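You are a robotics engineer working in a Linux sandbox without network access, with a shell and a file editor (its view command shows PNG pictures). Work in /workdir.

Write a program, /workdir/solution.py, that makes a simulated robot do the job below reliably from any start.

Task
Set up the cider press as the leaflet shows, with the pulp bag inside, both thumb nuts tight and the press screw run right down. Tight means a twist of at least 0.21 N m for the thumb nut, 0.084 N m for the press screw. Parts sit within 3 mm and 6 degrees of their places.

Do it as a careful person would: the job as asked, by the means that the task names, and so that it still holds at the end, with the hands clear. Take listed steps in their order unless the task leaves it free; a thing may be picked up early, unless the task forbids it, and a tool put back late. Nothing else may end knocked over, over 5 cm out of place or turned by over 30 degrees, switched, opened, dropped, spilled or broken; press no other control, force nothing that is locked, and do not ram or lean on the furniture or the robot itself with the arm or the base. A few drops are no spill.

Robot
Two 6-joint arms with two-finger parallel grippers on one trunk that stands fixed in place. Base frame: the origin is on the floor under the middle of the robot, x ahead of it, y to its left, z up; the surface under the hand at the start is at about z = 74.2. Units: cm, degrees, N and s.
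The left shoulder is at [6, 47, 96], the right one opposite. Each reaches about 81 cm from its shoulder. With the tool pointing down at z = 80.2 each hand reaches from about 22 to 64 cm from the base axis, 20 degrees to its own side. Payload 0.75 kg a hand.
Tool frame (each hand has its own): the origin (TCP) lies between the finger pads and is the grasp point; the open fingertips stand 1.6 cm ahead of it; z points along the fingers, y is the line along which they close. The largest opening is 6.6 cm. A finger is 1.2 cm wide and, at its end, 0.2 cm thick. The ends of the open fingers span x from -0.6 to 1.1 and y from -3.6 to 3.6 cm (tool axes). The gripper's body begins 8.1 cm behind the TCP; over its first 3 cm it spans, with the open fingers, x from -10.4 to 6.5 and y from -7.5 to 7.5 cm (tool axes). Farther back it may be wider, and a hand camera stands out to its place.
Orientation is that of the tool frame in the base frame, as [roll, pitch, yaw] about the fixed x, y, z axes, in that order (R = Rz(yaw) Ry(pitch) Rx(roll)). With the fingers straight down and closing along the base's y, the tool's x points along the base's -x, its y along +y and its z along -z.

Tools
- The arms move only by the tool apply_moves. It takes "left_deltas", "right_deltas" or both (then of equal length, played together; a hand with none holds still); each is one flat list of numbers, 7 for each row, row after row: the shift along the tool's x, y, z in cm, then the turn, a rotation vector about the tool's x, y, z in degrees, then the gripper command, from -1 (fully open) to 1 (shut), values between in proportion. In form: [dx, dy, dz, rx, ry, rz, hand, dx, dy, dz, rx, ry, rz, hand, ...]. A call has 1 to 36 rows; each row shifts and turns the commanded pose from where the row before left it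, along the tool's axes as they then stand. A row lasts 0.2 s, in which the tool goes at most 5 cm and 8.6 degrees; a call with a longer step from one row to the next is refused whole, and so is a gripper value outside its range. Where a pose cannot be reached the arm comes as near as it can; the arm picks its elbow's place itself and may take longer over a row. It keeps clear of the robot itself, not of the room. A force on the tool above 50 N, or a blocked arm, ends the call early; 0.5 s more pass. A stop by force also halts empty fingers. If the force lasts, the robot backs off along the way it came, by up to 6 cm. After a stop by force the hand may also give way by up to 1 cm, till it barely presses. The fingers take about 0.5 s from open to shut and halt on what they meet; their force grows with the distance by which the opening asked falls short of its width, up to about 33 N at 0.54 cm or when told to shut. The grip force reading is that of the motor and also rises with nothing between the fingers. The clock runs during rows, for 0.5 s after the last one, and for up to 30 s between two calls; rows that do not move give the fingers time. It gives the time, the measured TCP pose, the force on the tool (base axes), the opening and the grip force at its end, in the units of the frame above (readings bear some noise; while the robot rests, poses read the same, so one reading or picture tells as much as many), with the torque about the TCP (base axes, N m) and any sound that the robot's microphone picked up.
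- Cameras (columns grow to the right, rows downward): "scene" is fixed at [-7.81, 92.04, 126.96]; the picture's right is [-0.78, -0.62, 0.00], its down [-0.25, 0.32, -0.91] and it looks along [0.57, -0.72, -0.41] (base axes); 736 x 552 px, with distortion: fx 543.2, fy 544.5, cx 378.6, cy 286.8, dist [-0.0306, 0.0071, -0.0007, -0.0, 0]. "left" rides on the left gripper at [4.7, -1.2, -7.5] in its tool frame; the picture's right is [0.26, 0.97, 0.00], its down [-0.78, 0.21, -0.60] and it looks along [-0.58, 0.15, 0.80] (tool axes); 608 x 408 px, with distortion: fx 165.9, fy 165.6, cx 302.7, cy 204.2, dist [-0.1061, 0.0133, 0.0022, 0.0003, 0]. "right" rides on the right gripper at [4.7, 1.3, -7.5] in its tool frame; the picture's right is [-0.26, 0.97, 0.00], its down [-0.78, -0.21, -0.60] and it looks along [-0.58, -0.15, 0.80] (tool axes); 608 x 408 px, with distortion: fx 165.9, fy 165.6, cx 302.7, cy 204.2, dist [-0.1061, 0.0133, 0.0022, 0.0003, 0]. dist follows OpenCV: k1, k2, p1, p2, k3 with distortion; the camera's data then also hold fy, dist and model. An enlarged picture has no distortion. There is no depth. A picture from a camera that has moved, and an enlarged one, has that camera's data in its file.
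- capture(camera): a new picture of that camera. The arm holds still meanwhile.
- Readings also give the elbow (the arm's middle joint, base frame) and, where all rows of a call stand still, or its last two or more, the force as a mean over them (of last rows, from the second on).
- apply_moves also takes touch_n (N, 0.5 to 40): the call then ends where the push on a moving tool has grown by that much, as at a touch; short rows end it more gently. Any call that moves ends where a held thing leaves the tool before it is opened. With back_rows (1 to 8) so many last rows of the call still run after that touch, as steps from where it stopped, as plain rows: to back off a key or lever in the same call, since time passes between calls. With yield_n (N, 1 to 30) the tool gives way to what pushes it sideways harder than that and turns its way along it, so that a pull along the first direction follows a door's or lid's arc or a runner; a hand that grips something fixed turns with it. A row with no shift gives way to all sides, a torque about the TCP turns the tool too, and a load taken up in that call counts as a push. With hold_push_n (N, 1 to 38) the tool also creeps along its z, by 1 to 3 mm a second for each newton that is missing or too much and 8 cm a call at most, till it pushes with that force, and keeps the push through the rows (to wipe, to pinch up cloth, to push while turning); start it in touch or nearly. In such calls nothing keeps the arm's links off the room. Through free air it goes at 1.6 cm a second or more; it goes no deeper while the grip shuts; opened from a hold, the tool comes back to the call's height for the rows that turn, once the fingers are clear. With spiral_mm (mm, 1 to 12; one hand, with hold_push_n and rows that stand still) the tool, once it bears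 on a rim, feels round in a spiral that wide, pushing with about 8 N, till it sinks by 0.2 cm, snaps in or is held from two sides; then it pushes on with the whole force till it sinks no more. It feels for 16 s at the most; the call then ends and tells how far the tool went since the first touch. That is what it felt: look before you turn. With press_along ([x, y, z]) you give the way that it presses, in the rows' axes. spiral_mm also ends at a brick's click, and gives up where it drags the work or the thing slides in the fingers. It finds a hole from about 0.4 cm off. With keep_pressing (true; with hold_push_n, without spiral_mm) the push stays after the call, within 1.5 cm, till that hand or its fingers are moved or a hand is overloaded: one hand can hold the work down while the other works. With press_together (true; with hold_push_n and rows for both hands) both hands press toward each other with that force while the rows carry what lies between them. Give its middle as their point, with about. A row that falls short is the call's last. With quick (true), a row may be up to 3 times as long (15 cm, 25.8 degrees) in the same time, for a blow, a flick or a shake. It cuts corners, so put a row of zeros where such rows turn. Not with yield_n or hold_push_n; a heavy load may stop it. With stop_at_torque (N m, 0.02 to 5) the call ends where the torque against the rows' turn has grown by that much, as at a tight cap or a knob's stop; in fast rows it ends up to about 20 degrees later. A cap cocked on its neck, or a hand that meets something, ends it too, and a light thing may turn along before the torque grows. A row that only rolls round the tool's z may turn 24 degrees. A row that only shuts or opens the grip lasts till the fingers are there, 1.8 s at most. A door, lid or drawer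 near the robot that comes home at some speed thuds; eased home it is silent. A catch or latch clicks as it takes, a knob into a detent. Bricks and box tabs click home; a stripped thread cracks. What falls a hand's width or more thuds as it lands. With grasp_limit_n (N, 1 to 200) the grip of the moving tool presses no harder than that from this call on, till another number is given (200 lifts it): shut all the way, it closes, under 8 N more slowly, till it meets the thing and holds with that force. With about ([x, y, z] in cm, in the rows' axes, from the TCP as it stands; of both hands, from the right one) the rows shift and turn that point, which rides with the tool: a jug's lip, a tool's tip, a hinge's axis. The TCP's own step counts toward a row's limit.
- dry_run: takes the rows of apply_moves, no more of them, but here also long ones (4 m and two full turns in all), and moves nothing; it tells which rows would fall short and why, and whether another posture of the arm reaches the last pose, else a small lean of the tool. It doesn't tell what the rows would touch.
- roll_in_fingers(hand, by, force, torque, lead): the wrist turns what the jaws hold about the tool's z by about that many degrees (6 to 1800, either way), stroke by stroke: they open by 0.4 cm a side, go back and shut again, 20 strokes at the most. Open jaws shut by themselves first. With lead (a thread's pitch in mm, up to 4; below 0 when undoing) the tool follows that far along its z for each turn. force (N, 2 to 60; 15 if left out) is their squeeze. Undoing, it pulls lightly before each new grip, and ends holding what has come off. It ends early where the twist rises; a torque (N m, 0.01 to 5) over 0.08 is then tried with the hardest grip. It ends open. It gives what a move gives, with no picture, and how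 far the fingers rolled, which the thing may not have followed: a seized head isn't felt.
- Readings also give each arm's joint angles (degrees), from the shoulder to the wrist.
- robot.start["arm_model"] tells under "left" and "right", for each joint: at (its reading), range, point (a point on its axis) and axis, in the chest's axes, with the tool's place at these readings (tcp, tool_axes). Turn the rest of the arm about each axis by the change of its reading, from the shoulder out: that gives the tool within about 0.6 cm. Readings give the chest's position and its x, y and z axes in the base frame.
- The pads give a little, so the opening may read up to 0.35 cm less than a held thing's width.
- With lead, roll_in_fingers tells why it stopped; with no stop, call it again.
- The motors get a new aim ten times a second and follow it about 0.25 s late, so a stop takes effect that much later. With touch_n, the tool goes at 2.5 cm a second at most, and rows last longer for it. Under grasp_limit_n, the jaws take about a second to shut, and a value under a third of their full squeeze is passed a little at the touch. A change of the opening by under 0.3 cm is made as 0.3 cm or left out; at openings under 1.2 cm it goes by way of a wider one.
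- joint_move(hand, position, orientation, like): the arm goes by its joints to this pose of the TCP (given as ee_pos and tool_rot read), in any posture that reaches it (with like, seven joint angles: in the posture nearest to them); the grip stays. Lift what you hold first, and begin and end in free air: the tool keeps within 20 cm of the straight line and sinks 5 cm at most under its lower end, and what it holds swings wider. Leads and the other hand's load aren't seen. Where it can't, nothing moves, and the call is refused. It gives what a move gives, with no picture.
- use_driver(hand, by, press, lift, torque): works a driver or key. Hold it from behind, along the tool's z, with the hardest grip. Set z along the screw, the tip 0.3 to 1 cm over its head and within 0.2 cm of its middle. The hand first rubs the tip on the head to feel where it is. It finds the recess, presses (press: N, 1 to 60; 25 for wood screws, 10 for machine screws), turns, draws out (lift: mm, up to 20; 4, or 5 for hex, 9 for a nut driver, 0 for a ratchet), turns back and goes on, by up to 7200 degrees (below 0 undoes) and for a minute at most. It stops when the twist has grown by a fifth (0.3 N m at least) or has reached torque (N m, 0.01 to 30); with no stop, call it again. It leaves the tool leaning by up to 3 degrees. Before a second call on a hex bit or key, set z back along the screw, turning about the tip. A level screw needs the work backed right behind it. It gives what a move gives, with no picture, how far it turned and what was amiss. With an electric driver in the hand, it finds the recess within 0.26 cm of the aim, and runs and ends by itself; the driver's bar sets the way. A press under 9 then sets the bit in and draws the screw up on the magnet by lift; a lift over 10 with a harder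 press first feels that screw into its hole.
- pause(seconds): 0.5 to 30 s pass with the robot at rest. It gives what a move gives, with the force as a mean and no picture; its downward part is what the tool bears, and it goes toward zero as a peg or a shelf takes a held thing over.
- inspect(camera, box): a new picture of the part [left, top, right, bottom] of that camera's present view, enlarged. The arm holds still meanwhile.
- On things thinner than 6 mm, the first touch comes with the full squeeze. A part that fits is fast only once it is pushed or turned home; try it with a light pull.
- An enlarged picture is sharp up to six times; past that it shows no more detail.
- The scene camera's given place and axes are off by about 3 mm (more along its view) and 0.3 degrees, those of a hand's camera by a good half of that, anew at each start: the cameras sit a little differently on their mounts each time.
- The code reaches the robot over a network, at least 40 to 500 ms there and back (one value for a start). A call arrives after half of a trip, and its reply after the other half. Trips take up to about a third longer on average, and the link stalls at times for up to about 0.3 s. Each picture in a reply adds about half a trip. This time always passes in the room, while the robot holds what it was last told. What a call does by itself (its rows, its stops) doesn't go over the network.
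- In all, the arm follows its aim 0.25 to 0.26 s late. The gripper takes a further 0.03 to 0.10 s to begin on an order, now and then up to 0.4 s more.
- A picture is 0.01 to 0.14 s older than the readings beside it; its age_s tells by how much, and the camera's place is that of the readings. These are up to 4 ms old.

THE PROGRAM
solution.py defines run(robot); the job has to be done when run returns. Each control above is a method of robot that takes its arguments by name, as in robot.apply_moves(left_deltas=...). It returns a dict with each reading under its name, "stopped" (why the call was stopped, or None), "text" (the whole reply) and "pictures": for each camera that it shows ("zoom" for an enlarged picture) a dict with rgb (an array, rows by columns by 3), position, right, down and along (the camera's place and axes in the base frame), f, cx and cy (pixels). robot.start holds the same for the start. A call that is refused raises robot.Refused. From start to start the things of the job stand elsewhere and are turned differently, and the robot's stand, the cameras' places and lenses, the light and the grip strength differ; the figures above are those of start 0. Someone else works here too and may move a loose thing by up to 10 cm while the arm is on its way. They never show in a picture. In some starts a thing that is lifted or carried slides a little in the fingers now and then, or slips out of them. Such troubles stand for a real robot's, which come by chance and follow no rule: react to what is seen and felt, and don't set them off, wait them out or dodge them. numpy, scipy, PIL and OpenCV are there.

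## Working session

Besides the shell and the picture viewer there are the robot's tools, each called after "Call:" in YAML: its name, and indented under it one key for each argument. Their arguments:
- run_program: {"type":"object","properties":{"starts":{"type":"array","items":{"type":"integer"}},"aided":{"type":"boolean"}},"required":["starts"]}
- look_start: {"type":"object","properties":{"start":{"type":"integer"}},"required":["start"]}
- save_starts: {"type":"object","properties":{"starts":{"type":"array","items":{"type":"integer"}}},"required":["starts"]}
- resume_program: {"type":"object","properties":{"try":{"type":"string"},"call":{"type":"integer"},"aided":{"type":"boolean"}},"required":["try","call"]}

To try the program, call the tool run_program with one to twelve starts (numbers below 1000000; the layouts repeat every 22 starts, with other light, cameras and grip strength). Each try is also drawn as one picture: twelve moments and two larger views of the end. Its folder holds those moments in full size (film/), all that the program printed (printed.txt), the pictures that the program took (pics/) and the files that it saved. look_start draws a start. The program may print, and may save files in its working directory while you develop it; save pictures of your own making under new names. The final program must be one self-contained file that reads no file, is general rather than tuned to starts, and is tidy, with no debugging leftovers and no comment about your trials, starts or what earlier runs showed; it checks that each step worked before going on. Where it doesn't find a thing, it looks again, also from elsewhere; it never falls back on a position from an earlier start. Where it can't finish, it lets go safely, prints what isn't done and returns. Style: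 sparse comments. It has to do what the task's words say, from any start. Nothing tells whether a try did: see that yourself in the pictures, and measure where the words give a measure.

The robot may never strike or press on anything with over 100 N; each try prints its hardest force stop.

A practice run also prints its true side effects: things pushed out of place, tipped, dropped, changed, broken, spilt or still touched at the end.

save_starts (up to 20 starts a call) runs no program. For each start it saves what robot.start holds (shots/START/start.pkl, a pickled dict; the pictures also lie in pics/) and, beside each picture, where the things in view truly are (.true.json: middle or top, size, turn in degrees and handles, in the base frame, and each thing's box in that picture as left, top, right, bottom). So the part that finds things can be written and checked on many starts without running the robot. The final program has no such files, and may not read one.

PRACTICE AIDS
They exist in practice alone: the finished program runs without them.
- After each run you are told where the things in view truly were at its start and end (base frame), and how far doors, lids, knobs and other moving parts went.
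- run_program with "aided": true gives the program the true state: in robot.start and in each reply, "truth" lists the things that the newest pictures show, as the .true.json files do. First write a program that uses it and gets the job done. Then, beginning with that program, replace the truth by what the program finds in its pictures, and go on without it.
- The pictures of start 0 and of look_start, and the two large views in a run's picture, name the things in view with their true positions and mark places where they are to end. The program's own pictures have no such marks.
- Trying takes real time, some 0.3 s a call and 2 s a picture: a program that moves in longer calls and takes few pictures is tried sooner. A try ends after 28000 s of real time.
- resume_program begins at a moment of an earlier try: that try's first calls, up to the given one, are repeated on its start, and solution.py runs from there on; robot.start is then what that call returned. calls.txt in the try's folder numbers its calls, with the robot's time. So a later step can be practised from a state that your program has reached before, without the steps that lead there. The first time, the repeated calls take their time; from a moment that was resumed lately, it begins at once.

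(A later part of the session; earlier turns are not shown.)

```bash
cd /workdir && sed -n 244,445p src/i_hands.py
```

```text
    def check_hold(self, arm, part, marks=(), points=None):
        """Looks at a held part, with the marks beside it; gives the degrees by which it has slid in the fingers."""
        T = part.local()
        part.doubt(IN_HAND * [1.2, 1, 1.4, 1 + 1.5 * (part is self.hoop), 1, 1])
        away = unit(part.point(z=part.level) - arm.camera()[:3, 3]) @ part.ground()[:3, :3]
        depths = [np.r_[0.45 * k * away, 0, 0, 0] for k in about(2 * (part in self.staves), 1)]
        view = arm.picture(part.body() if points is None else points, 14)
        shares = self.belief.best_fit(arm, view, [part, *marks], part.slot, depths, 1)
        if marks and max(map(shares.get, marks)) < 0.4:
            self.base.known = False
            raise Trouble("the base is not where it was")
        share = shares[part] if shares[part] >= SLIDES[part.name][0] else self.follow_slide(arm, part, marks)
        slid = norm(gap(T, part.local())[3:])
        if shares[part] < SLIDES[part.name][0]: log("slid", part.name, shares[part], share, gap(T, part.local()))
        if share < (0.55 if part is self.screw and slid > 20 else 0.4):
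            part.put(part.parent, T, SLID)
            raise Unseen(f"the {part.name} does not show in the {part.parent.side} hand")
        return slid

    def lower(self, arm, part, goal, depth, marks=(), push=0.4, foot=(0, 0, 0), roll=None, rim=0.0):
        """Lowers the held part to goal(), a seat this deep; gives how far it stayed above it.

        A shallow seat that seems to be missed is compared with its rim, which is felt that far aside.
        The beam is held aside for a look at the posts, which it hides; it rocks if it meets one of them."""
        def hand(height, aside=0):
            return moved(goal() @ twist @ inv(part.local()), height * UP + aside)

        def sink(height, aside=0, **options):
            arm.glide(hand(height, aside), 0.5, free=False, **options)
            return (at(part.pose(), foot) - at(goal() @ twist, foot))[2]

        def look(doubt):
            self.base.doubt(doubt * JOGGED)
            return self.check_hold(arm, part, marks, np.r_[part.body(), part.body(goal())])

        def hover():
            self.travel(arm, arm.within(hand(depth + 2.0, 4.5 * spans * hand(0)[:3, 1])))

        spans = part is self.beam and depth > 0
        for _ in range(3):
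            hold = inv(part.local())
            merit, twist = self.best_turn(arm, part, goal(), hold, arm.held + 0.8, depth + 1.5, self.belief.arms, roll, 5 * bool(roll))
            log("goal", part.name, merit)
            if merit < -14:
                raise Trouble(f"the {part.name} sits badly in the {arm.side} hand")
            hover()
            if look(1) < 8:
                break
        mouth, stuck = depth - 0.45 if depth else np.inf, False
        for attempt, aside in enumerate([0, 0, *circle(0.16, 4), *circle(0.3, 4) @ rz(45)]):
            self.close_in(arm, hand(depth + 1.1, aside), at(part.local(), foot), 0.3)
            look(0)
            self.close_in(arm, hand(depth + 0.4, aside), at(part.local(), foot), 0.08)
            short = sink(max(depth - 0.9, -push), aside)
            log("lower", part.name, attempt, short, depth, gap(arm.pose(), hand(short)), arm.force)
            if short < mouth and not (spans and look(0) > 3):
                if short > 1.2:
                    short = sink(0.6, touch_n=12)
                if short < (1.2 if spans else 1.8) and depth > 0.9 - push:
                    short = sink(-push)
                log("seated", part.name, short, gap(arm.pose(), hand(short)), arm.force)
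                if short < 0.6 or stuck or spans:
                    return short
                stuck = True
            arm.glide(moved(arm.pose(), 3 * UP) if spans else hand(depth + 1.1), 1.0)
            if spans:
                hover()
            elif rim and not attempt:
                aside = rim * arm.pose()[:3, 1]
                self.close_in(arm, hand(depth + 0.4, aside), at(part.local(), foot), 0.15)
                mouth = sink(depth - 0.9, aside) - 0.2
                log("rim", mouth + 0.2, arm.force)
                arm.glide(hand(depth + 1.1, aside), 1.0)
            elif rim and attempt < 4:
                mouth += 0.03
            look(1)
        raise Trouble(f"the {part.name} does not go in")

    def set_down(self, arm, part, spot):
        """Lays the part on the table; by touch, if it does not show in the hand. A spot where that fails is shunned."""
        goal, sure = moved(spot, self.table * UP), part.resting(spot)
        self.shunned.append(part.body(goal))
        try:
            self.check_hold(arm, part)
            self.lower(arm, part, lambda: goal, 0, push=0.25)
        except Unseen:
            G, sure = inv(part.local()), False
            T = goal @ self.best_turn(arm, part, goal, G, arm.opening + 0.8)[1] @ G
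            self.travel(arm, arm.within(moved(T, 9 * UP)))
            arm.glide(T, 0.5, free=False, touch_n=15)
        self.shunned.pop()
        self.let_go(arm, part, None, ON_TABLE)
        self.lay(part, spot)
        part.known = sure
        if sure:
            self.sight(arm, part, JOGGED)
        else:
            self.find_again(part)

    def apart(self, H, G):
        """The room between two hands that hold a part at H and G."""
        P = at(inv(H) @ G, self.left.shape(4))
        return min(solid.distance(P).min() + (solid not in BODY) for solid in BODY + OPEN_FINGERS)

    def passing(self, part):
        """The grips from which the left hand can take the part over."""
        holds = [like @ grip.pose(self.scale) for like in part.likes() for grip in GRIPS[part.name]]
        return [grip for grip in self.handles(part) if any(self.apart(grip.hold(self.scale), G) > 1.5 for G in holds)]

    def fits(self, part, grip):
        """Whether the grip touches the part with the pads alone."""
        return part.distance(at(grip.pose(self.scale), self.left.shape(grip.opening(self.scale) - 0.8)), np.eye(4)) > 0

    def handles(self, part):
        return [grip for grip in HANDLES[part.name] if grip in GRIPS[part.name] or self.fits(part, grip)]

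    def usable(self, arm, part):
        return [grip for grip in self.handles(part) if self.rate(arm, part, part.pose(), grip) > -6]

    def improvised(self, arm, part):
        """Grips for a part that lies awkwardly: the best of many random ones, and of small changes to those."""
        pinches, found = PINCHES[part.name], []
        draws = [(pinches[k % len(pinches)], RANDOM.uniform(-1, 1, 7)) for k in range(3000 // len(part.likes()) + 150)]
        for spread in (0.25, 0.15, 0.2, 0.1, 0.1, 0):
            for pinch, u in draws:
                grip = pinch_grip(pinch, u)
                if self.fits(part, grip):
                    found.append((self.rate(arm, part, part.pose(), grip) - grip.cost, grip, pinch, u))
            found = sorted((choice for choice in found if choice[0] > -100), key=lambda choice: -choice[0])
            if not found or found[0][0] > -4:
                break
            sigma = spread * np.r_[2, 2, 2, 0.3, 1, 1, 0]
            draws = [(pinch, np.clip(RANDOM.normal(u, sigma), -1, 1)) for _, _, pinch, u in found[:8] * 10]
        log("improvised", arm.side, [round(float(f[0]), 1) for f in found[:5]], len(found))
        return [grip for score, grip, _, _ in found if score > max(min(found[0][0] - 2, -6), -12)]

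    def meeting(self, part):
        """Where both hands have room to hold the part that is in the right one, its like turn and the left's grip."""
        left, right = self.left, self.right
        holds = [(min(self.apart(inv(part.local() @ like), grip.pose(self.scale)) - 2, 0), like, grip)
                 for grip in GRIPS[part.name] for like in part.likes()]
        edge, choices, best = self.inland(), [], (-30, None)
        for room, like, grip in sorted((hold for hold in holds if hold[0] > -1.7), key=lambda hold: -hold[0])[:4]:
            H, G = inv(part.local() @ like), grip.pose(self.scale)
            for lean, x, y, way in product((0, 15, 30, 50, 70, 90), (25, 30, 35), (-3, 3), (75, 100)):
                R = rz(way) @ turn([0, lean, 0]) @ rz(-heading(H[:3, 2]))
                T = frame(R, [x, y, self.table + 30] - R @ G[:3, 3])
                spare = min(room, left.spare(T @ G @ shift(z=-6)) - 4, right.spare(T @ H @ shift(z=-7)))
                swing = angle(part.pose()[:3, :3] @ like[:3, 2], T[:3, 2])
                choices.append((10 * spare - swing / 30 + 0.2 * min(edge[cells(T[:3, 3])] - 12, 0), T, like, grip, H, G))
        for merit, T, like, grip, H, G in sorted(choices, key=lambda choice: -choice[0]):
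            if merit > best[0]:
                merit += self.merit(right, T @ H, [left]) + self.merit(left, T @ G, [right, part])
                best = max(best, (merit, (T, like, grip)), key=lambda choice: choice[0])
        if best[1] is None:
            raise Trouble(f"the {part.name} cannot be handed over")
        return best[1]

    def hand_over(self, part):
        """The right hand holds the part at a place between the arms, and the left grips it there unless it has slid."""
        left, right = self.left, self.right
        place, like, grip = self.meeting(part)
        part.relabel(like)
        G, left.grip = grip.pose(self.scale), 1 - grip.opening(self.scale) / 3.3
        self.park(left, 16 if part.name in ("stave", "screw") else 35)
        self.travel(right, place @ inv(part.local()))
        self.travel(left, part.pose() @ G @ shift(z=-5.5))
        part.doubt(IN_HAND * 1.7)
        for back in (2.6, 0):
            if self.check_hold(left, part) > 10:
                left.glide(left.within(left.pose() @ shift(z=-3)))
                return
            T = part.pose() @ G @ shift(z=-back)
            self.close_in(left, T, tolerance=0.3 if back else 0.12, way=UP if T[2, 2] < -0.8 else -T[:3, 2])
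        self.attach(left, part, grip)
        right.fingers(right.held + 2.2)
        right.glide(right.pose() @ shift(z=-7))
        self.travel(right, max((moved(right.pose(), [0, -10, z]) for z in (0, 4, 8)), key=lambda T: min(self.clearance(right, T), 3)))

    def places(self, part, lie, user, reach, barred):
        """Turns and shifts that take the part, lying thus, to free places within this much of the user's reach."""
        others = np.concatenate([p.body() for p in self.belief.known if p is not part] + self.shunned[-2:])
        room = np.minimum(np.minimum(distances(others) - 2.2, barred - 2.5), self.inland() - 2) - 2 * (not part.resting(lie))
        grid, away, choices, found = np.mgrid[24:70, -55:65, 0:1].reshape(3, -1).T, distances(part.body()), [], []
        spare = np.array([user.stretch(p + (self.table + 3) * UP) for p in grid])
        for a in range(0, 360, 360 if lie[2, 2] ** 2 > 0.999 and not part.period else 30):
            T = frame(rz(heading(part.pose()[:3, 0]) + a))
            T = moved(T, -flat(part.body(T @ lie).mean(0)))
            under = cells(grid[:, None] + part.body(T @ lie))
            least = room[under].min(1)
            cost = away[under].max(1) - 3 * np.minimum(least, 2.5) - 1.2 * np.minimum(spare, 4)
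            good = (least >= 0) & (spare > 1 - reach) & (spare < 30)
            choices += [(c, a % 180 if lie[2, 2] > 0.999 else a, p, T) for c, p in zip(cost[good], grid[good])]
        for _, a, p, T in sorted(choices, key=lambda choice: choice[0]):
            if len(found) < 40 and all(a != b or norm(p - q) > 2.5 + len(found) // 20 * 4 for b, q in found):
                found.append((a, p))
                yield moved(T, p)

    def steepest(self, part, rest, grip):
        """The pose of the hand, as near to straight down as can be, that has this grip on the resting part."""
        return min((rest @ like @ grip.hold(self.scale) for like in part.likes()), key=lambda E: E[2, 2])
```

```bash
cd /workdir && cat src/f_arm.py
```

```text
# ---------------------------------------------------------------- arms

class Arm:
    """Joints, as read: waist, shoulder, elbow, forearm, wrist, roll. Poses are true ones, as far as known."""

    OFFSETS = [1.0, 0.7, 0.8, 2.5, 2.5, 5.0]
    FLEX = [0.04, 0.08, 0.08, 0.12, 0.16, 0.2]
    MOUNT = [0.17] * 3 + [0.2] * 3
    FOOT = [0.35] * 3 + [0.4, 0.4, 0]
    PLAY = np.array([0.2, 0.75, 0.45, 0.15, 0.25, 0.18])
    SAG = np.array([0, -0.45, 0.05, 0, 0, 0])
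    GIVE = np.array([0.6, 0.12, 0.24, 0.6, 0.47, 0])

    def __init__(self, robot, belief, side):
        self.robot, self.belief, self.side = robot, belief, side
        model = robot.start["arm_model"][side]
        self.limits = np.delete(model["range"], 2, 0) + np.outer([2, 0, 2, 2, 2, 2], [1, -1])
        shoulder, elbow, wrist = (np.array(model["point"][k]) for k in (1, 3, 5))
        self.shoulder = shoulder + robot.start["chest position"]
        self.links = norm(elbow - shoulder), norm(wrist - elbow), norm(model["tcp"] - wrist)
        self.bend = model["at"][3] - angle(elbow - shoulder, wrist - elbow)
        self.offsets, self.flex, self.mount, self.foot = map(belief.grow, (self.OFFSETS, self.FLEX, self.MOUNT, self.FOOT))
        self.play = self.PLAY
        self.read(robot.start)
        self.command, self.way, self.grip, self.held, self.ahead = self.q + self.SAG, np.zeros(6), -1.0, 0.0, 0.0
        self.wide = View(robot.start["pictures"][side])
        self.lens = inv(self.fk(self.q)) @ self.wide.T
        self.senses = np.sign((np.delete(model["axis"], 2, 0) * self.chain(self.q)[2]).sum(1))
        belief.arms.append(self)

    def chain(self, q):
        upper = rz(q[0]) @ turn([0, q[1] + self.bend, 0])
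        fore = upper @ turn([0, q[2] - self.bend, 0]) @ rz(q[3])
        R = fore @ turn([0, q[4], 0]) @ rz(q[5])
        elbow = self.shoulder + self.links[0] * upper[:, 2]
        wrist = elbow + self.links[1] * fore[:, 2]
        return (frame(R, wrist + self.links[2] * R[:, 2]), np.array([self.shoulder] * 2 + [elbow] + [wrist] * 3),
                np.array([UP, upper[:, 1], upper[:, 1], fore[:, 2], fore[:, 1], R[:, 2]]))

    def fk(self, q):
        return self.chain(q)[0]

    def ik(self, T, flipped):
        a, b, c = self.links
        w = T[:3, 3] - c * T[:3, 2] - self.shoulder
        fold = np.arccos(np.clip((w @ w - a * a - b * b) / (2 * a * b), -1, 1))
        lean = angle(w, UP) - np.arctan2(b * np.sin(fold), a + b * np.cos(fold)) / RAD
        R = (rz(heading(w)) @ turn([0, lean + fold / RAD, 0])).T @ T[:3, :3]
        sign = -1 if flipped else 1
        return np.array([heading(w), lean - self.bend, fold / RAD + self.bend,
                         heading(sign * R[:, 2]), sign * angle(R[:, 2], UP), heading(sign * R[2] * [-1, 1, 0])])

    def error(self):
        return self.belief.x[self.offsets] + self.belief.x[self.flex]

    def seat(self):
        return nudge(shift(*self.shoulder), self.belief.x[self.foot]) @ shift(*-self.shoulder)

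    def joints_for(self, T, like=None):
        """Joint angles in the posture of like, as far as the joints go, or else in the posture that leaves more room."""
        def solution(flipped):
            return wrap(self.ik(inv(self.seat()) @ T, flipped) - self.error())

        if like is not None:
            return np.clip(like + wrap(solution(like[4] < 0) - like), *(self.limits + [0.5, -0.5]).T)
        return max(map(solution, (False, True)), key=lambda q: min(self.room(q) - 10 * (q[4] < 0), 20) + 6 * (q[4] * self.q[4] > 0))

    def room(self, q, wrist=12):
        """Degrees to spare before a joint's end, the straight elbow or the straight wrist."""
        return min((q - self.limits[:, 0]).min(), (self.limits[:, 1] - q).min(), q[2] - self.bend - 16, abs(q[4]) - wrist)

    def pose(self, q=None):
        return self.seat() @ self.fk((self.q if q is None else q) + self.error())

    def twist(self):
        _, points, hinges = self.chain(self.q + self.error())
        J = np.zeros((6, len(self.belief.x)))
        J[:, self.offsets] = J[:, self.flex] = np.c_[np.cross(points, hinges) * RAD, hinges].T
        J[:, self.foot] = twists(np.eye(3), self.shoulder)
        return J

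    def camera(self):
        return self.pose() @ nudge(self.lens, self.belief.x[self.mount])

    def camera_twist(self):
        J = self.twist()
        J[:, self.mount] = twists(self.pose()[:3, :3], self.camera()[:3, 3])
        return J

    def read(self, reply):
        side = self.side
        R = Rotation.from_euler("xyz", reply[side + "_tool_rot"], degrees=True).as_matrix()
        self.q = self.ik(frame(R, reply[side + "_ee_pos"]), reply[side + "_joint angles"][5] < 0)
        self.opening, self.force = reply[side + "_opening"], np.array(reply[side + "_wrist_force"])
        self.torque = -float(R[:, 2] @ reply[side + "_moment"])

    def call(self, control, **arguments):
        before = self.q
        reply = getattr(self.robot, control)(**arguments)
        for arm in self.belief.arms:
            arm.read(reply)
        self.belief.fade(self.flex, 0.99 * np.exp(-norm(self.q - before) / 60), self.FLEX)
        if reply["stopped"] or "out of reach" in reply["text"]:
            reply["stopped"] = reply["stopped"] or "out of reach"
            self.lose_command()
        for arm in self.belief.arms:
            for part in arm.load():
                if arm.grip > 0.99 and arm.opening < 0.6 * arm.held:
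                    part.put(None, shift(z=-self.belief.table) @ part.pose(), np.zeros(6))
                    part.known = False
                    raise Dropped(f"the {part.name} slipped from the {arm.side} hand")
        return reply

    def picture(self, points=None, margin=0.0):
        """A picture, enlarged around the points if there are any."""
        if points is None:
            shot = self.robot.capture(camera=self.side)["pictures"][self.side]
        else:
            self.wide.T = self.camera()
            uv, size = self.wide.project(points), self.wide.size
            low, high = np.clip(uv.min(0) - margin, 0, size), np.clip(uv.max(0) + margin, 0, size)
            half = size / 2 * np.clip(((high - low) / size).max(), 0.17, 1)
            middle = np.clip((low + high) / 2, half, size - half)
            box = [int(v) for v in np.r_[middle - half, middle + half]]
            shot = self.robot.inspect(camera=self.side, box=box)["pictures"]["zoom"]
        view = View(shot)
        self.q = self.ik(view.T @ inv(self.lens), self.q[4] < 0)
        view.T = self.camera()
        return view

    def rows(self, command):
        A, B = self.fk(self.command), self.fk(command)
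        step = inv(A) @ B
        n = int(max(norm(step[:3, 3]) / 4.8, norm(turn_of(step[:3, :3])) / 8.3)) + 1
        if n > 1:
            return [v for c in np.linspace(self.command, command, n + 1)[1:] for v in self.rows(c)]
        self.command = command
        return [float(v) for v in (*step[:3, 3], *turn_of(step[:3, :3]), self.grip)]

    def follow(self, path, free=True, **options):
        """Runs through joint angles, each command leading by the joint's friction."""
        for k in range(1, len(path)):
            if path[k][4] * path[0][4] < 0:
                return self.follow(path[:k]) or self.flip(path[k]) or self.follow(path[k:])
        rows, held, first = [], self.q.copy(), self.way.copy()
        for q in path:
            moves = np.abs(q - held) > np.where((q - held) * self.way > 0, 0, 0.06)
            way = np.where(moves, np.sign(q - held), self.way)
            turns = way != self.way
            if (self.play * turns).max() > 0.3 and norm(q - held) < 2:
                rows += self.rows(np.where(turns, held + self.SAG + 0.8 * way * self.play, self.command))
            self.way, held = way, np.where(moves, q, held)
            rows += self.rows(np.where(moves, q + self.SAG + way * self.play, self.command))
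        start, reply = self.q, None
        for k in range(0, len(rows), 7 * 36):
            reply = self.call("apply_moves", **{self.side + "_deltas": rows[k:k + 7 * 36]}, **options)
            if reply["stopped"]:
                return reply["stopped"]
        if free:
            travel = np.abs(self.q - start)
            over = np.clip((self.q - held) * self.way, -0.3, 0.3) * (first * self.way < 0) * (travel < 8)
            self.play = np.clip(self.play - 0.05 * over, 0.6 * self.PLAY, 1.7 * self.PLAY)
            lead = np.clip(self.command - self.q - self.SAG, -self.play, self.play)
            lead = np.where((self.q - start) * self.way > 0.3, self.way * self.play, lead)
            self.command = self.command + np.minimum(0.6 + travel / 20, 1) * (self.q + self.SAG + lead - self.command)
        return None

    def flip(self, q):
        """Bends the wrist the other way; rows cannot lead it through its straight position."""
        T, self.command = self.fk(q + self.SAG), q + self.SAG
        return self.call("joint_move", hand=self.side, position=T[:3, 3].tolist(), like=np.insert(q * self.senses, 2, 0).tolist(),
                         orientation=Rotation.from_matrix(T[:3, :3]).as_euler("xyz", degrees=True).tolist())["stopped"]

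    def lose_command(self):
        self.command, self.way = self.q + self.SAG, np.zeros(6)

    def eased(self, length):
        """Shares of a way that takes this many rows at full speed, with a soft start and end."""
        length *= 1 + 1.5 * any(part.heavy for part in self.load())
        n = int(np.ceil(length + min(2.5 * np.sqrt(length), 2.5)))
        speed = np.minimum(np.minimum(np.arange(1, n + 1) / 2, np.arange(n, 0, -1) / 3.5), 1)
        return np.cumsum(speed) / speed.sum()

    def line(self, T, speed=3.0, start=None):
        start = self.q if start is None else start
        A = self.pose(start)
        d = gap(A, T)
        return [self.joints_for(nudge(A, t * d), start) for t in self.eased(max(norm(d[:3]), norm(d[3:]) / 2, 1e-3) / speed)]

    def arc(self, q, start=None):
        start = self.q if start is None else start
        if start[4] * q[4] < 0:
            a, b = (start + np.clip((abs(start[4]) + side) / abs(q[4] - start[4]), 0, 1) * (q - start) for side in (-9, 9))
            return self.arc(a, start) + [b] + self.arc(q, b)
        poses = [self.fk(start + t * (q - start)) for t in np.linspace(0, 1, 6)]
        steps = np.array([gap(A, B) for A, B in zip(poses, poses[1:])])
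        length = 5 * max(np.linalg.norm(steps[:, :3], axis=1).max() / 4, np.linalg.norm(steps[:, 3:], axis=1).max() / 7.5)
        return [start + t * (q - start) for t in self.eased(max(length, 1e-3))]

    def glide(self, T, speed=3.0, **options):
        path = self.line(T, speed)
        if np.abs(np.diff([self.q] + path, axis=0)).max() > 60:
            raise Trouble(f"the {self.side} wrist cannot follow")
        return self.follow(path, **options)

    def pulling(self, T, force):
        """The joint angles to ask for so that the hand stands at T while it exerts this force."""
        q = self.joints_for(T)
        tool, points, hinges = self.chain(q)
        return q + self.GIVE * (np.cross(tool[:3, 3] - points, force) * hinges).sum(1) / 100

    def off(self, T):
        d = gap(self.pose(), T)
        return norm(d[:3]) + 0.1 * norm(d[3:])

    def fingers(self, opening, squeeze=200):
        self.grip = float(np.clip(1 - opening / 3.3, -1, 1))
        self.call("apply_moves", **{self.side + "_deltas": [0] * 6 + [self.grip]}, grasp_limit_n=squeeze)

    def roll(self, to, step=23.5, **options):
        """Turns the last joint alone; tells whether it was stopped."""
        by = to - self.command[5]
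        n = int(abs(by) / step) + 1
        self.command, self.way[5] = np.r_[self.command[:5], to], np.sign(by)
        rows = [0, 0, 0, 0, 0, float(by / n), self.grip] * n
        return bool(self.call("apply_moves", **{self.side + "_deltas": rows}, **options)["stopped"])

    def spare(self, T):
        return self.room(self.joints_for(T))

    def strain(self, T):
        """A cost for holding a heavy load with the wrist far out."""
        return 0.4 * max(norm(flat(at(T, [0, 0, -self.links[2]]) - self.shoulder)) - 34, 0)

    def stretch(self, point):
        """Centimetres to spare with the hand straight down at this point."""
        return 0.962 * sum(self.links[:2]) - norm(point + self.links[2] * UP - self.shoulder)

    def within(self, T):
        """The pose, drawn toward the shoulder as far as it takes to reach it."""
        inward = unit(flat(self.shoulder - T[:3, 3]))
        for _ in range(25):
            if self.joints_for(T)[2] - self.bend > 20:
                break
            T = moved(T, inward)
        return T

    def aimed(self, point, tilt, swerve=0.0, roll=0.0):
        """The hand's axes for pointing down at a point, tilted away from the shoulder."""
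        return rz(heading(point - self.shoulder) + swerve) @ turn([0, 180 - tilt, 0]) @ rz(swerve + roll)

    def lookout(self, point, distance, tilt=0.0, swerve=0.0, roll=0.0):
        """A pose within reach from which the camera sees the point along the fingers."""
        for more in range(0, 50, 5):
            R = self.aimed(point, tilt + more, swerve, roll)
            T = frame(R, point - distance * R[:, 2] - R @ self.lens[:3, 3])
            if self.spare(T) > 5:
                break
        return self.within(T)

    def load(self):
        return [part for part in self.belief.known if part.parent is self]

    def jaws(self):
        return finger_solids(self.opening + 0.14 * (self.grip > 0.99))

    def shape(self, opening=None):
        """Points of the hand and, unless an opening is given, of what it holds; in its own frame."""
        spread = [0, (self.opening if opening is None else opening) / 2, 0]
        return np.concatenate([FINGER_CLOUD + spread, (FINGER_CLOUD + spread) * [1, -1, 1], BODY_CLOUD]
                              + [part.body(part.local()) for part in self.load() if opening is None])

    def forearm(self, T):
        """Points of the forearm, with the wrist's motor on its side, for the hand at T."""
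        _, points, hinges = self.chain(self.joints_for(T) + self.error())
        return points[3] + FOREARM_CLOUD @ [np.cross(hinges[4], hinges[3]), hinges[4], hinges[3]]

    def distance(self, P):
        T, points, hinges = self.chain(self.q + self.error())
        P = at(inv(self.seat()), P)
        along = np.clip((P - points[2]) @ hinges[3], 0, self.links[1])
        forearm = np.linalg.norm(P - points[2] - along[:, None] * hinges[3], axis=1).min() - 4
        local = at(inv(T), P)
        return min(forearm, *(solid.distance(local).min() for solid in self.jaws() + BODY))
```

```bash
cd /workdir && cat src/h_bench.py
```

```text
# ---------------------------------------------------------------- moving, looking and handling

ON_TABLE = np.array([0.7, 0.7, 0.2, 0.4, 0.4, 4.0])
IN_HAND = np.array([0.15, 0.06, 0.15, 1.0, 1.5, 1.0])
SLID = np.array([0.45, 0.15, 0.45, 3.5, 4.5, 3.5])
ANYHOW = np.array([0.5, 0.5, 0.4, 7.0, 7.0, 7.0])
NUDGED = np.array([0.5, 0.5, 0.03, 0.05, 0.05, 2.0])
STRAYED = np.array([0.5, 0.5, 0.3, 3.0, 3.0, 3.0])
JOGGED = np.array([0.08, 0.08, 0.05, 0.03, 0.03, 0.4])
SEATED = np.array([0.08, 0.08, 0.08, 0.4, 0.4, 1.0])
ASKEW = np.array([0.25, 0.25, 0.3, 2.5, 2.5, 0.0])


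def downward(p, tilt=0.0, way=0.0):
    return frame(rz(way) @ turn([0, 180 - tilt, 0]), p)


def about(limit, step):
    return sorted(range(-limit, limit + 1, step), key=abs)


def distances(P):
    chart = np.ones((100, 150), np.uint8)
    chart[cells(P)] = 0
    return cv2.distanceTransform(chart, cv2.DIST_L2, 5)


def right_of(y):
    return CHART[CHART[..., 1] < y]


class Bench:
    def __init__(self, robot):
        self.belief = belief = Belief(74.2)
        self.left, self.right = Arm(robot, belief, "left"), Arm(robot, belief, "right")
        self.base = Part(belief, "base", base_solids(), 4.4, 180)
        self.rack = Part(belief, "rack", rack_solids(), 2.0, 180)
        self.staves = [Part(belief, "stave", stave_solids(), STAVE_LENGTH, 180, two_ended=True) for _ in SLOTS]
        self.hoop = Part(belief, "hoop", hoop_solids(), HOOP_HEIGHT)
        self.bag = Part(belief, "bag", bag_solids(), 9.6, heavy=True)
        self.plate = Part(belief, "plate", plate_solids(), 0.8)
        self.beam = Part(belief, "beam", beam_solids(), BEAM_HEIGHT, 180)
        self.nuts = [Part(belief, "nut", nut_solids(), NUT_HEIGHT, two_ended=True) for _ in range(2)]
        self.screw = Part(belief, "screw", screw_solids(), 1.3, 180)
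        self.holder = Part(belief, "holder", holder_solids(), 3.73, 90)
        self.top, self.back, self.surveys, self.misses, self.bound, self.shunned = None, np.inf, 0, 0, {}, []

    table = property(lambda self: self.belief.table)
    scale = property(lambda self: self.belief.scale)

    def other(self, arm):
        return self.left if arm is self.right else self.right

    def place(self, seat):
        return self.base.pose() @ self.base.sized(seat)

    def aboard(self, carrier):
        return [part for part in self.belief.known if part.parent is carrier]

    def clearance(self, arm, T, ignore=(), opening=None, sweep=(0,)):
        P, forearm = (np.concatenate([points + d for d in sweep]) for points in (at(T, arm.shape(opening)), arm.forearm(T)))
        things = [part for part in self.belief.known if part.parent is not arm] + [self.other(arm)]
        (x, y, z), P = P.T, np.r_[P, forearm[forearm[:, 2] < self.table + 26]]
        leaflet = np.maximum(self.back + 0.55 * (z - self.table) - x, 14 - y) + 1
        deck, shoulders = np.maximum(x - 18.2, z - 83.4), np.hypot(x - 6, np.abs(y) - 47) - 8
        lost = [part.distance(P, self.place(seat)) for part, seats in self.bound.items() if not part.known for seat in seats[::2]]
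        return min(np.min([z - self.table + 0.55, x - 3, leaflet, deck, shoulders]), *lost,
                   *(thing.distance(P) for thing in things if thing not in ignore))

    def merit(self, arm, T, ignore=(), opening=None):
        """0 for a pose with room to come and go, falling below -10 for one that is out of reach or touches something."""
        q = arm.joints_for(T)
        spare = arm.room(q)
        if spare < 0:
            return spare - 100
        clear = self.clearance(arm, T, ignore, opening, (0, 3 * UP, 8 * UP, -5 * T[:3, 2]))
        return 20 * min(clear - 0.5, 0) + min(clear - 2, 0) + min(spare - 20, 0) / 10 - abs(q[5]) / 150

    def way_up(self, arm, T):
        """The step, a centimetre high, by which the hand best rises from T."""
        def clear(way):
            return min(self.clearance(arm, T, sweep=[k * way for k in (3, 6, 9, 13)]), 2.5) - norm(flat(way))

        return UP if clear(UP) > 2 else max([UP, *(UP + circle(0.4, 8))], key=clear)

    def routes(self, arm, ends, like):
        """Ways up, across and down: first the direct ones, from the lowest on, then those that swerve."""
        (start, _, _), (T, _, _) = ends
        low, high = sorted((start[2, 3], T[2, 3]))
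        for aside in (None, *circle(8, 6)):
            for level in (*np.arange(low, high - 3, 7), *(high + np.array([0, 4, 8, 12, 17, 23]))):
                A, B = (arm.within(moved(E, (level - E[2, 3]) * up)) if level > E[2, 3] else E for E, _, up in ends)
                path = [arm.q] + (arm.line(A) if norm(A[:3, 3] - start[:3, 3]) > 0.5 else [])
                q = arm.joints_for(B, like)
                if aside is not None:
                    middle = (path[-1] + q) / 2
                    path += arm.arc(arm.joints_for(arm.within(moved(arm.pose(middle), aside)), middle), path[-1])
                path += arm.arc(q, path[-1])
                path += arm.line(T, start=q) if norm(B[:3, 3] - T[:3, 3]) > 0.5 else []
                if all(np.abs(a - b).max() < 30 or a[4] * b[4] < 0 for a, b in zip(path, path[1:])):
                    yield 0.01 * max(level - high, 0) + 0.3 * (aside is not None), path

    def travel(self, arm, T, like=None):
        """Goes to T by the lowest way that keeps clear of everything."""
        ends = [(E, self.clearance(arm, E), self.way_up(arm, E)) for E in (arm.pose(), T)]
        best = (-0.85, None)
        for cost, path in self.routes(arm, ends, arm.joints_for(T, like)) if ends[1][1] > 0 else ():
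            rooms = [arm.room(q, wrist=-90) for q in path]
            worst = min(0, min(rooms) - min(0.4, rooms[0], rooms[-1]))
            for pose in map(arm.pose, path[1:]):
                if worst - cost <= best[0]:
                    break
                wanted = min(3.0, *(0.8 * clear - 0.2 + norm((pose - E)[:3, 3] * [0.35, 0.35, 0.1]) for E, clear, _ in ends))
                worst = min(worst, (self.clearance(arm, pose) - wanted) / max(wanted, 0.5))
            best = max(best, (worst - cost, path), key=lambda choice: choice[0])
            if worst >= 0 and best[1] is path or cost >= 0.3 > -best[0]:
                break
        if best[1] is None:
            raise Trouble(f"no clear way for the {arm.side} arm")
        if best[0] < -0.3: log("tight way", best[0])
        if arm.follow(best[1][1:]):
            raise Trouble(f"the {arm.side} arm was stopped")

    def park(self, arm, aside=35):
        T = downward([26, aside * np.sign(arm.shoulder[1]), self.table + 34], 0, -90 * (aside < 35))
        if arm.off(T) > 3:
            self.travel(arm, T)

    def calibrate(self):
        """Finds the base and learns each arm's errors from a round of looks at it."""
        belief, base = self.belief, self.base
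        self.park(self.right)
        for arm, side in ((self.left, 1), (self.right, -1)):
            self.travel(arm, downward([36, 3 + 6 * side, 106], 28, -12 * side))
            if not base.known:
                self.find_base(arm)
            spread, views = belief.P.copy(), []
            for distance, tilt, swerve, roll in ((42, 30, 0, 0), (36, 28, 0, 25), (34, 30, 30, 65), (34, 30, -30, 10),
                                                 (32, 20, -20, -50), (32, 15, 0, -95), (34, 42, 15, -20)):
                self.travel(arm, arm.lookout(base.point(z=5), distance, tilt, swerve * side, roll * side))
                views.append((arm.picture(at(base.pose(), circle(11, 8, 4)), 12), arm.q))
                belief.best_fit(arm, views[-1][0], [base], arm.offsets, about(8 * (len(views) < 3), 4))
            belief.P, shares = spread, []
            for view, arm.q in views:
                belief.fade(arm.flex, 0.4, arm.FLEX)
                shares.append(belief.observe(arm, view, [base])[base])
            if np.median(shares) < 0.6:
                raise Trouble("the base does not show clearly")
            self.park(arm)

    def find_base(self, arm):
        for _ in range(3):
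            sight = Sight(arm, arm.picture())
            score, T = sight.candidates(self.base, BENCH, 1)[0]
            if score > 0.7:
                self.base.put(None, T, [3, 3, 0.01, 0.05, 0.05, 6])
                if self.belief.best_fit(arm, sight.view, [self.base], self.base.slot, range(0, 180, 12))[self.base] > 0.6:
                    return
            self.base.known = False
            self.travel(arm, moved(arm.pose(), [0, 14 if arm.pose()[1, 3] < 12 else -26, 0]))
        raise Trouble("the base is not to be seen")

    def survey(self):
        """Wide pictures of the whole table, each time from other places."""
        sights, jog = [], 4 * bool(self.surveys) * bearing(130 * self.surveys)
        self.surveys += 1
        for arm, side in ((self.right, -1), (self.left, 1)):
            self.park(self.other(arm))
            for x, y, tilt in ((32, 10, 8), (50, 16, 38), (52, 36, 38), (31, 40, 6)):
                self.travel(arm, arm.within(downward(jog + [x, y * side, self.table + 31], tilt)))
                sights.append(Sight(arm, arm.picture()))
        return sights

    def scout(self, point):
        """The arm that is to look at this point, with the other one out of its way."""
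        arm = self.left if point[1] > -6 else self.right
        if self.other(arm).pose()[1, 3] * np.sign(arm.shoulder[1]) > -28:
            self.park(self.other(arm))
        return arm

    def viewpoint(self, arm, part):
        middle = part.body().mean(0)
        size = np.linalg.norm(part.body() - middle, axis=1).max()
        poses = [arm.lookout(middle, 17 + 1.2 * size + back, tilt, swerve)
                 for back in (0, 6, 12) for tilt, swerve in ((12, 0), (22, 50), (22, -50))]
        seen = [np.mean(first_hit(self.belief.placed(arm)[:-2], at(T, arm.lens[:3, 3]), part.body() - at(T, arm.lens[:3, 3]))[2]
                        == self.belief.known.index(part)) for T in poses]
        merits = [self.merit(arm, T) + 4 * share - 0.1 * k for k, (T, share) in enumerate(zip(poses, seen))]
        return poses[int(np.argmax(merits))]

    def confirm(self, arm, part, T):
        """Looks closely at where the part seems to lie, and keeps it there if it does."""
        belief = self.belief
        self.lay(part, T)
        viewpoint, part.known = self.viewpoint(arm, part), False
        if self.merit(arm, viewpoint) < -8:
            return False
        self.travel(arm, viewpoint)
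        x, P, part.known = belief.x.copy(), belief.P.copy(), True
        view = arm.picture(part.body(), 16)
        turns = about(90, 6) if part is self.base else about(8 * (part.period > 0), 4)
        share = belief.best_fit(arm, view, [part], part.slot, turns)[part]
        view.T = arm.camera()
        groups = [[part], self.aboard(part) * (part is self.rack)]
        likeness = min(Sight(arm, view).likeness(arm, parts) for parts in groups if parts)
        log("confirm", part.name, part.point(), share, likeness)
        if share < 0.45 or share + 2 * min(likeness, 0.25) < 1 or self.mistaken(part):
            belief.x, belief.P, part.known = x, P, False
        return part.known

    def mistaken(self, part):
        """Whether the part has been put where another of its kind is."""
        return any(other.name == part.name and other is not part and norm((other.body() - part.body()).mean(0)) < 0.9
                   for other in self.belief.known)

    def lay(self, part, T):
        """Takes the part to lie at T on the table."""
        if part is self.screw or not part.resting(T):
            part.put(None, T, ANYHOW)
        else:
            part.put(None, T, ON_TABLE * [1, 1, 1, 1, 1, part.period > 0 or abs(T[2, 2]) < 0.9])

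    def pick_out(self, part, sights):
        """Tries the likeliest places for the part in the sights."""
        found = sorted((c for sight in sights for c in sight.candidates(part, BENCH)), key=lambda c: -c[0])
        tried = []
        for score, T in found:
            on_table = self.top[cells(T[:3, 3] + circle(np.ptp(part.points[:, 0]) / 2 + 4, 24))].mean() > 0.4
            if score > 0.6 and on_table and len(tried) < 7 and all(norm(T[:3, 3] - p) > 2.5 for p in tried):
                tried.append(T[:3, 3])
                log("candidate", part.name, score)
                if self.confirm(self.scout(T[:3, 3]), part, T):
                    return True
        return False

    def trial(self, arm, part, T, sights):
        """Fits the part to all the sights from T on; gives the shares of its edges and colours that agree."""
        belief, q, results = self.belief, arm.q, []
        self.lay(part, T)
        for sight in sights + sights[:1]:
            arm.q = sight.q
            belief.fade(arm.flex, 0.5, arm.FLEX)
            share = belief.observe(arm, sight.view, [part], 0.35)[part]
            results.append((share, sight.likeness(arm, [part, *self.aboard(part)])))
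        arm.q = q
        log("trial", part.name, part.body().mean(0), part.pose()[2, :3], np.round(results, 2).T.tolist())
        return np.mean(sorted(results[1:])[-3:], 0)

    def identify(self, arm, part, sights, middle, hints=()):
        """Puts the part at the pose near this point that agrees best with the sights, if any does."""
        belief, zone = self.belief, middle[:2] + [[-20, -20], [20, 20]]
        haze = part not in (self.base, self.rack) and Silhouettes(part, sights)
        poses = [moved(T, -self.table * UP) for T in hints]
        if haze:
            poses += haze.guesses(self.top, zone, middle[2] - self.table + 17, 0.5)
        if part not in self.staves:
            poses += [sight.candidates(part, zone, 1)[0][1] for sight in sights]
        x, P = belief.x, belief.P
        best = (-np.inf, x, P, part.parent, part.start, False)
        for k, T in enumerate(poses):
            belief.x, belief.P = x.copy(), P.copy()
            share, likeness = self.trial(arm, part, T, sights)
            fill, hinted = haze and haze.score(part.local()), k < len(hints)
            upright = part.pose()[2, 2]
            score = 2 * share + 0.5 * likeness + 0.5 * max(fill, 0) + 0.15 * hinted + 0.25 * (upright > 0.9)
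            log("score", score, fill)
            plain = share > 0.8 or share > 0.45 and likeness > 0.25 and (hinted or fill >= 0)
            if plain and score > best[0] and not (part.heavy and upright < -0.3 or self.mistaken(part)):
                best = (score, belief.x, belief.P, None, part.start, True)
        _, belief.x, belief.P, part.parent, part.start, part.known = best
        log("search", part.name, best[0], part.body().mean(0), part.pose()[2, :3])

    def search(self, part, middle, hints=(), final=False):
        """Looks from several sides for the part near this point; tells whether it is found."""
        arm, sights = self.scout(middle), []
        if not arm.load():
            arm.grip = -1.0
        for tilt, swerve in ((8, 0), (32, 75), (38, 0), (32, -75)):
            poses = [arm.lookout(middle, distance, tilt, swerve, -0.6 * swerve) for distance in (32, 38, 44)]
            T = next((T for T in poses if self.clearance(arm, T) > 3 and arm.spare(T) > 3), None)
            if T is not None:
                self.travel(arm, T)
                sights.append(Sight(arm, arm.picture(middle + circle(16, 8))))
        if sights:
            self.identify(arm, part, sights, middle, hints)
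        if part.known and not final and norm(flat(part.body().mean(0) - middle)) > 9:
            part.known = False
            return self.search(part, part.body().mean(0), [part.pose()], True)
        return part.known

    def hunt(self, part, sights):
        """Looks for the part wherever these sights of the whole table suggest; tells whether it is found."""
        if part not in self.staves and self.pick_out(part, sights):
            return True
        tried = []
        for T in Silhouettes(part, sights).guesses(self.top, BENCH, 9, 0.7) if part not in (self.base, self.rack) else ():
            middle = flat(part.body(T).mean(0)) + (self.table + 2) * UP
            if len(tried) < 3 and all(norm(middle - p) > 8 for p in tried):
                tried.append(middle)
                if self.search(part, middle):
                    return True
        return False

    def find_again(self, part, hints=()):
        """Looks for a part that is not where it was: around that place and on top of the press, then all over the table."""
        hints = [part.pose(), *hints, *map(self.place, self.bound.get(part, ()))]
        places, top = [flat(part.body().mean(0)) + (self.table + 2) * UP], self.base.point(z=POST_TOP)
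        if norm(flat(places[0] - top)) < 20 and part is not self.base:
            places.insert(int(part.parent is not self.base or part.point()[2] < self.table + 10), top)
        if not (any(self.search(part, place, hints) for place in places) or self.hunt(part, self.survey())):
            raise Trouble(f"the {part.name} is not to be found")

    def find_kit(self):
        sights = self.survey()
        self.top = np.uint8(cv2.blur(np.float32(sum(sight.table_votes(CHART + self.table * UP) for sight in sights)), (3, 3)) > 0)
        for stave, slot in zip(self.staves, SLOTS):
            stave.put(self.rack, stave.sized(slot), [0.08, 0.08, 0.05, 1.0, 1.0, 1.5])
        for part in (self.beam, self.plate, self.hoop, self.rack, self.bag, *self.nuts, self.screw, self.holder):
            if not part.known and self.hunt(part, sights):
                for sight in sights:
                    sight.cover([(p.solids, p.pose(), self.scale) for p in (part, *self.aboard(part))])
            if not part.known and part is not self.holder:
                raise Trouble(f"the {part.name} is not to be found")
        self.chart_table(self.top)
        self.park(self.right)

    def chart_table(self, light):
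        """Charts the free table: light, within straight edges about the kit, and short of the leaflet behind it."""
        def edge(way, swing, farthest):
            along, span = CHART @ bearing(way + 90), kit @ bearing(way + 90)
            gain = (light - 0.6) * (along > span.min()) * (along < span.max())
            lines = [(way + a, (kit @ bearing(way + a)).max() + d) for a in about(swing, 1) for d in range(farthest)]
            way, far = max(lines, key=lambda line: gain[CHART @ bearing(line[0]) < line[1]].sum())
            light[CHART @ bearing(way) >= far] = 0
            return way

        kit = np.concatenate([part.body() for part in self.belief.known])
        outline = cv2.convexHull(np.int32(np.transpose(cells(kit)[::-1])))
        cv2.fillConvexPoly(light, outline, 1)
        front = edge(180, 12, 9)
        for side in (-90, 90):
            edge(front + side, 0, 26)
        self.back = max(part.body()[:, 0].max() for part in (self.hoop, self.bag, self.plate)) + 2
        light[int(self.back):, 84:] = 0
        pieces = cv2.connectedComponents(cv2.morphologyEx(cv2.fillConvexPoly(light, outline, 1), cv2.MORPH_OPEN, np.ones((7, 7))))[1]
        self.top = cv2.fillConvexPoly(np.uint8(pieces == pieces[cells(self.base.point())]), outline, 1)

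    def inland(self):
        """A chart of how far it is to the edge of the free table."""
        return cv2.distanceTransform(self.top, cv2.DIST_L2, 5)
```

```bash
cd /workdir && cat dev/lg.sh; ls runs/035_start127 | head -60 | tr '\n' ' '; grep -n "MISHAP\|STAGE\|== " runs/035_start127/log.txt | cut -c1-150 | head -50
```

```text
#!/bin/bash
# lg.sh run from-pattern [grep -v pattern] [width]
sed -n "/$2/,\$p" /workdir/runs/$1/log.txt | grep '^#' | sed 's/dq .* F/F/; s/array//g; s/  */ /g; s/\[ /[/g; s/ \]/]/g; s/\([0-9]\.[0-9][0-9][0-9]\)[0-9]*/\1/g; s/; the commanded pose is now the measured one//; s/Traceback.*//' | grep -v "${3:-^$}" | cut -c1-${4:-230}
calls.txt cp_0034_cal.pkl cp_0072_kit.pkl cp_0145_tow.pkl cp_0183_s0.pkl cp_0224_s1.pkl cp_0268_s2.pkl cp_0305_s3.pkl cp_0343_s4.pkl cp_0380_s5.pkl cp_0410_s6.pkl cp_0453_s7.pkl cp_0477_s8.pkl cp_0530_s9.pkl cp_1156_hoop.pkl cp_1304_bag.pkl cp_1546_fail.pkl film film.png fs_1362.pkl fs_1410.pkl fs_1443.pkl fs_1480.pkl fs_1515.pkl id_1201_bag.pkl id_1247_bag.pkl id_1296_bag.pkl id_1389_plate.pkl log.txt mh_0564.pkl mh_0718.pkl mh_0805.pkl mh_0897.pkl mh_0983.pkl mh_1081.pkl mh_1201.pkl mh_1247.pkl mh_1326.pkl mh_1359.pkl mh_1378.pkl mh_1407.pkl mh_1440.pkl mh_1477.pkl mh_1512.pkl mh_1546.pkl moves.pkl ob pics printed.txt replies.txt solution.py sv_0051.pkl 63:#34 t75 STAGE cal True cpu 9
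116:#72 t157 STAGE kit True cpu 26
230:#145 t277 STAGE tow True cpu 35
300:#183 t357 STAGE s0 True cpu 43
376:#224 t436 STAGE s1 True cpu 50
460:#268 t514 STAGE s2 True cpu 57
530:#305 t580 STAGE s3 True cpu 64
602:#343 t647 STAGE s4 True cpu 71
672:#380 t713 STAGE s5 True cpu 79
731:#410 t772 STAGE s6 True cpu 84
812:#453 t853 STAGE s7 True cpu 92
857:#477 t908 STAGE s8 True cpu 97
964:#530 t1006 STAGE s9 True cpu 111
1021:#564 t1071 MISHAP Trouble('the left hand met something') mount:2367>lower:1857>close_in:1693 
1250:#718 t1330 MISHAP Trouble('the hoop is not in its seat') mount:2369>settle:2359 
1366:#805 t1487 MISHAP Trouble('the hoop is not in its seat') mount:2369>settle:2359 
1492:#897 t1646 MISHAP Trouble('the hoop is not in its seat') mount:2369>settle:2359 
1606:#983 t1800 MISHAP Trouble('the hoop is not in its seat') mount:2369>settle:2359 
1744:#1081 t1966 MISHAP Trouble('the hoop is not in its seat') mount:2369>settle:2359 
1843:#1156 t2096 STAGE hoop True cpu 186
1943:#1201 t2204 MISHAP Trouble('the bag is not in its seat') mount:2369>settle:2359 
2043:#1247 t2324 MISHAP Trouble('the bag is not in its seat') mount:2369>settle:2359 
2160:#1304 t2472 STAGE bag True cpu 249
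2201:#1326 t2513 MISHAP Trouble('the left hand met something') mount:2367>lower:1857>close_in:1693 
2254:#1359 t2574 MISHAP Trouble('the left hand met something') mount:2367>lower:1857>close_in:1693 
2284:#1378 t2610 MISHAP Trouble('the plate is not where it was') mount:2365>fetch:2124>pick:1746>sight:1720 
2368:#1407 t2680 MISHAP Trouble('the left hand met something') mount:2367>lower:1857>close_in:1693 
2421:#1440 t2741 MISHAP Trouble('the left hand met something') mount:2367>lower:1857>close_in:1693 
2482:#1477 t2809 MISHAP Trouble('the left hand met something') mount:2367>lower:1857>close_in:1693 
2539:#1512 t2873 MISHAP Trouble('the left hand met something') mount:2367>lower:1857>close_in:1693 
2594:#1546 t2935 MISHAP Trouble('the left hand met something') mount:2367>lower:1857>close_in:1693 
2595:#1546 t2935 STAGE plate False cpu 321
```

```bash
cd /workdir && ls dev; cat dev/m_b.py; wc -l dev/*.py
```

```text
__pycache__
basefit.py
build.py
dbg.py
dims.py
ed.py
fake.py
harness.py
holdeval.py
holdset.py
idv.py
kin.py
kit.sh
lg.sh
m_a.py
m_b.py
m_f.py
m_r.py
m_step.py
m_survey.py
m_x.py
mkdrops.py
mont.py
off.py
phys.py
rec.py
rec.sh
reg.py
regall.sh
regset.txt
resume.txt
rp.py
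seat.py
st.py
sv.py
vis0.py
N=int(os.getcwd().split('start')[-1].split('_')[0]) if 'start' in os.getcwd() else -1
TRIES=8
   67 dev/basefit.py
    8 dev/build.py
   20 dev/dbg.py
   47 dev/dims.py
   11 dev/ed.py
   83 dev/fake.py
  150 dev/harness.py
   19 dev/holdeval.py
   25 dev/holdset.py
   12 dev/idv.py
   64 dev/kin.py
    8 dev/m_a.py
    2 dev/m_b.py
   21 dev/m_f.py
    1 dev/m_r.py
   23 dev/m_step.py
   44 dev/m_survey.py
   32 dev/m_x.py
   21 dev/mkdrops.py
   14 dev/mont.py
    3 dev/off.py
   53 dev/phys.py
   41 dev/rec.py
   31 dev/reg.py
   12 dev/rp.py
   12 dev/seat.py
   20 dev/st.py
    8 dev/sv.py
   33 dev/vis0.py
  885 total
```

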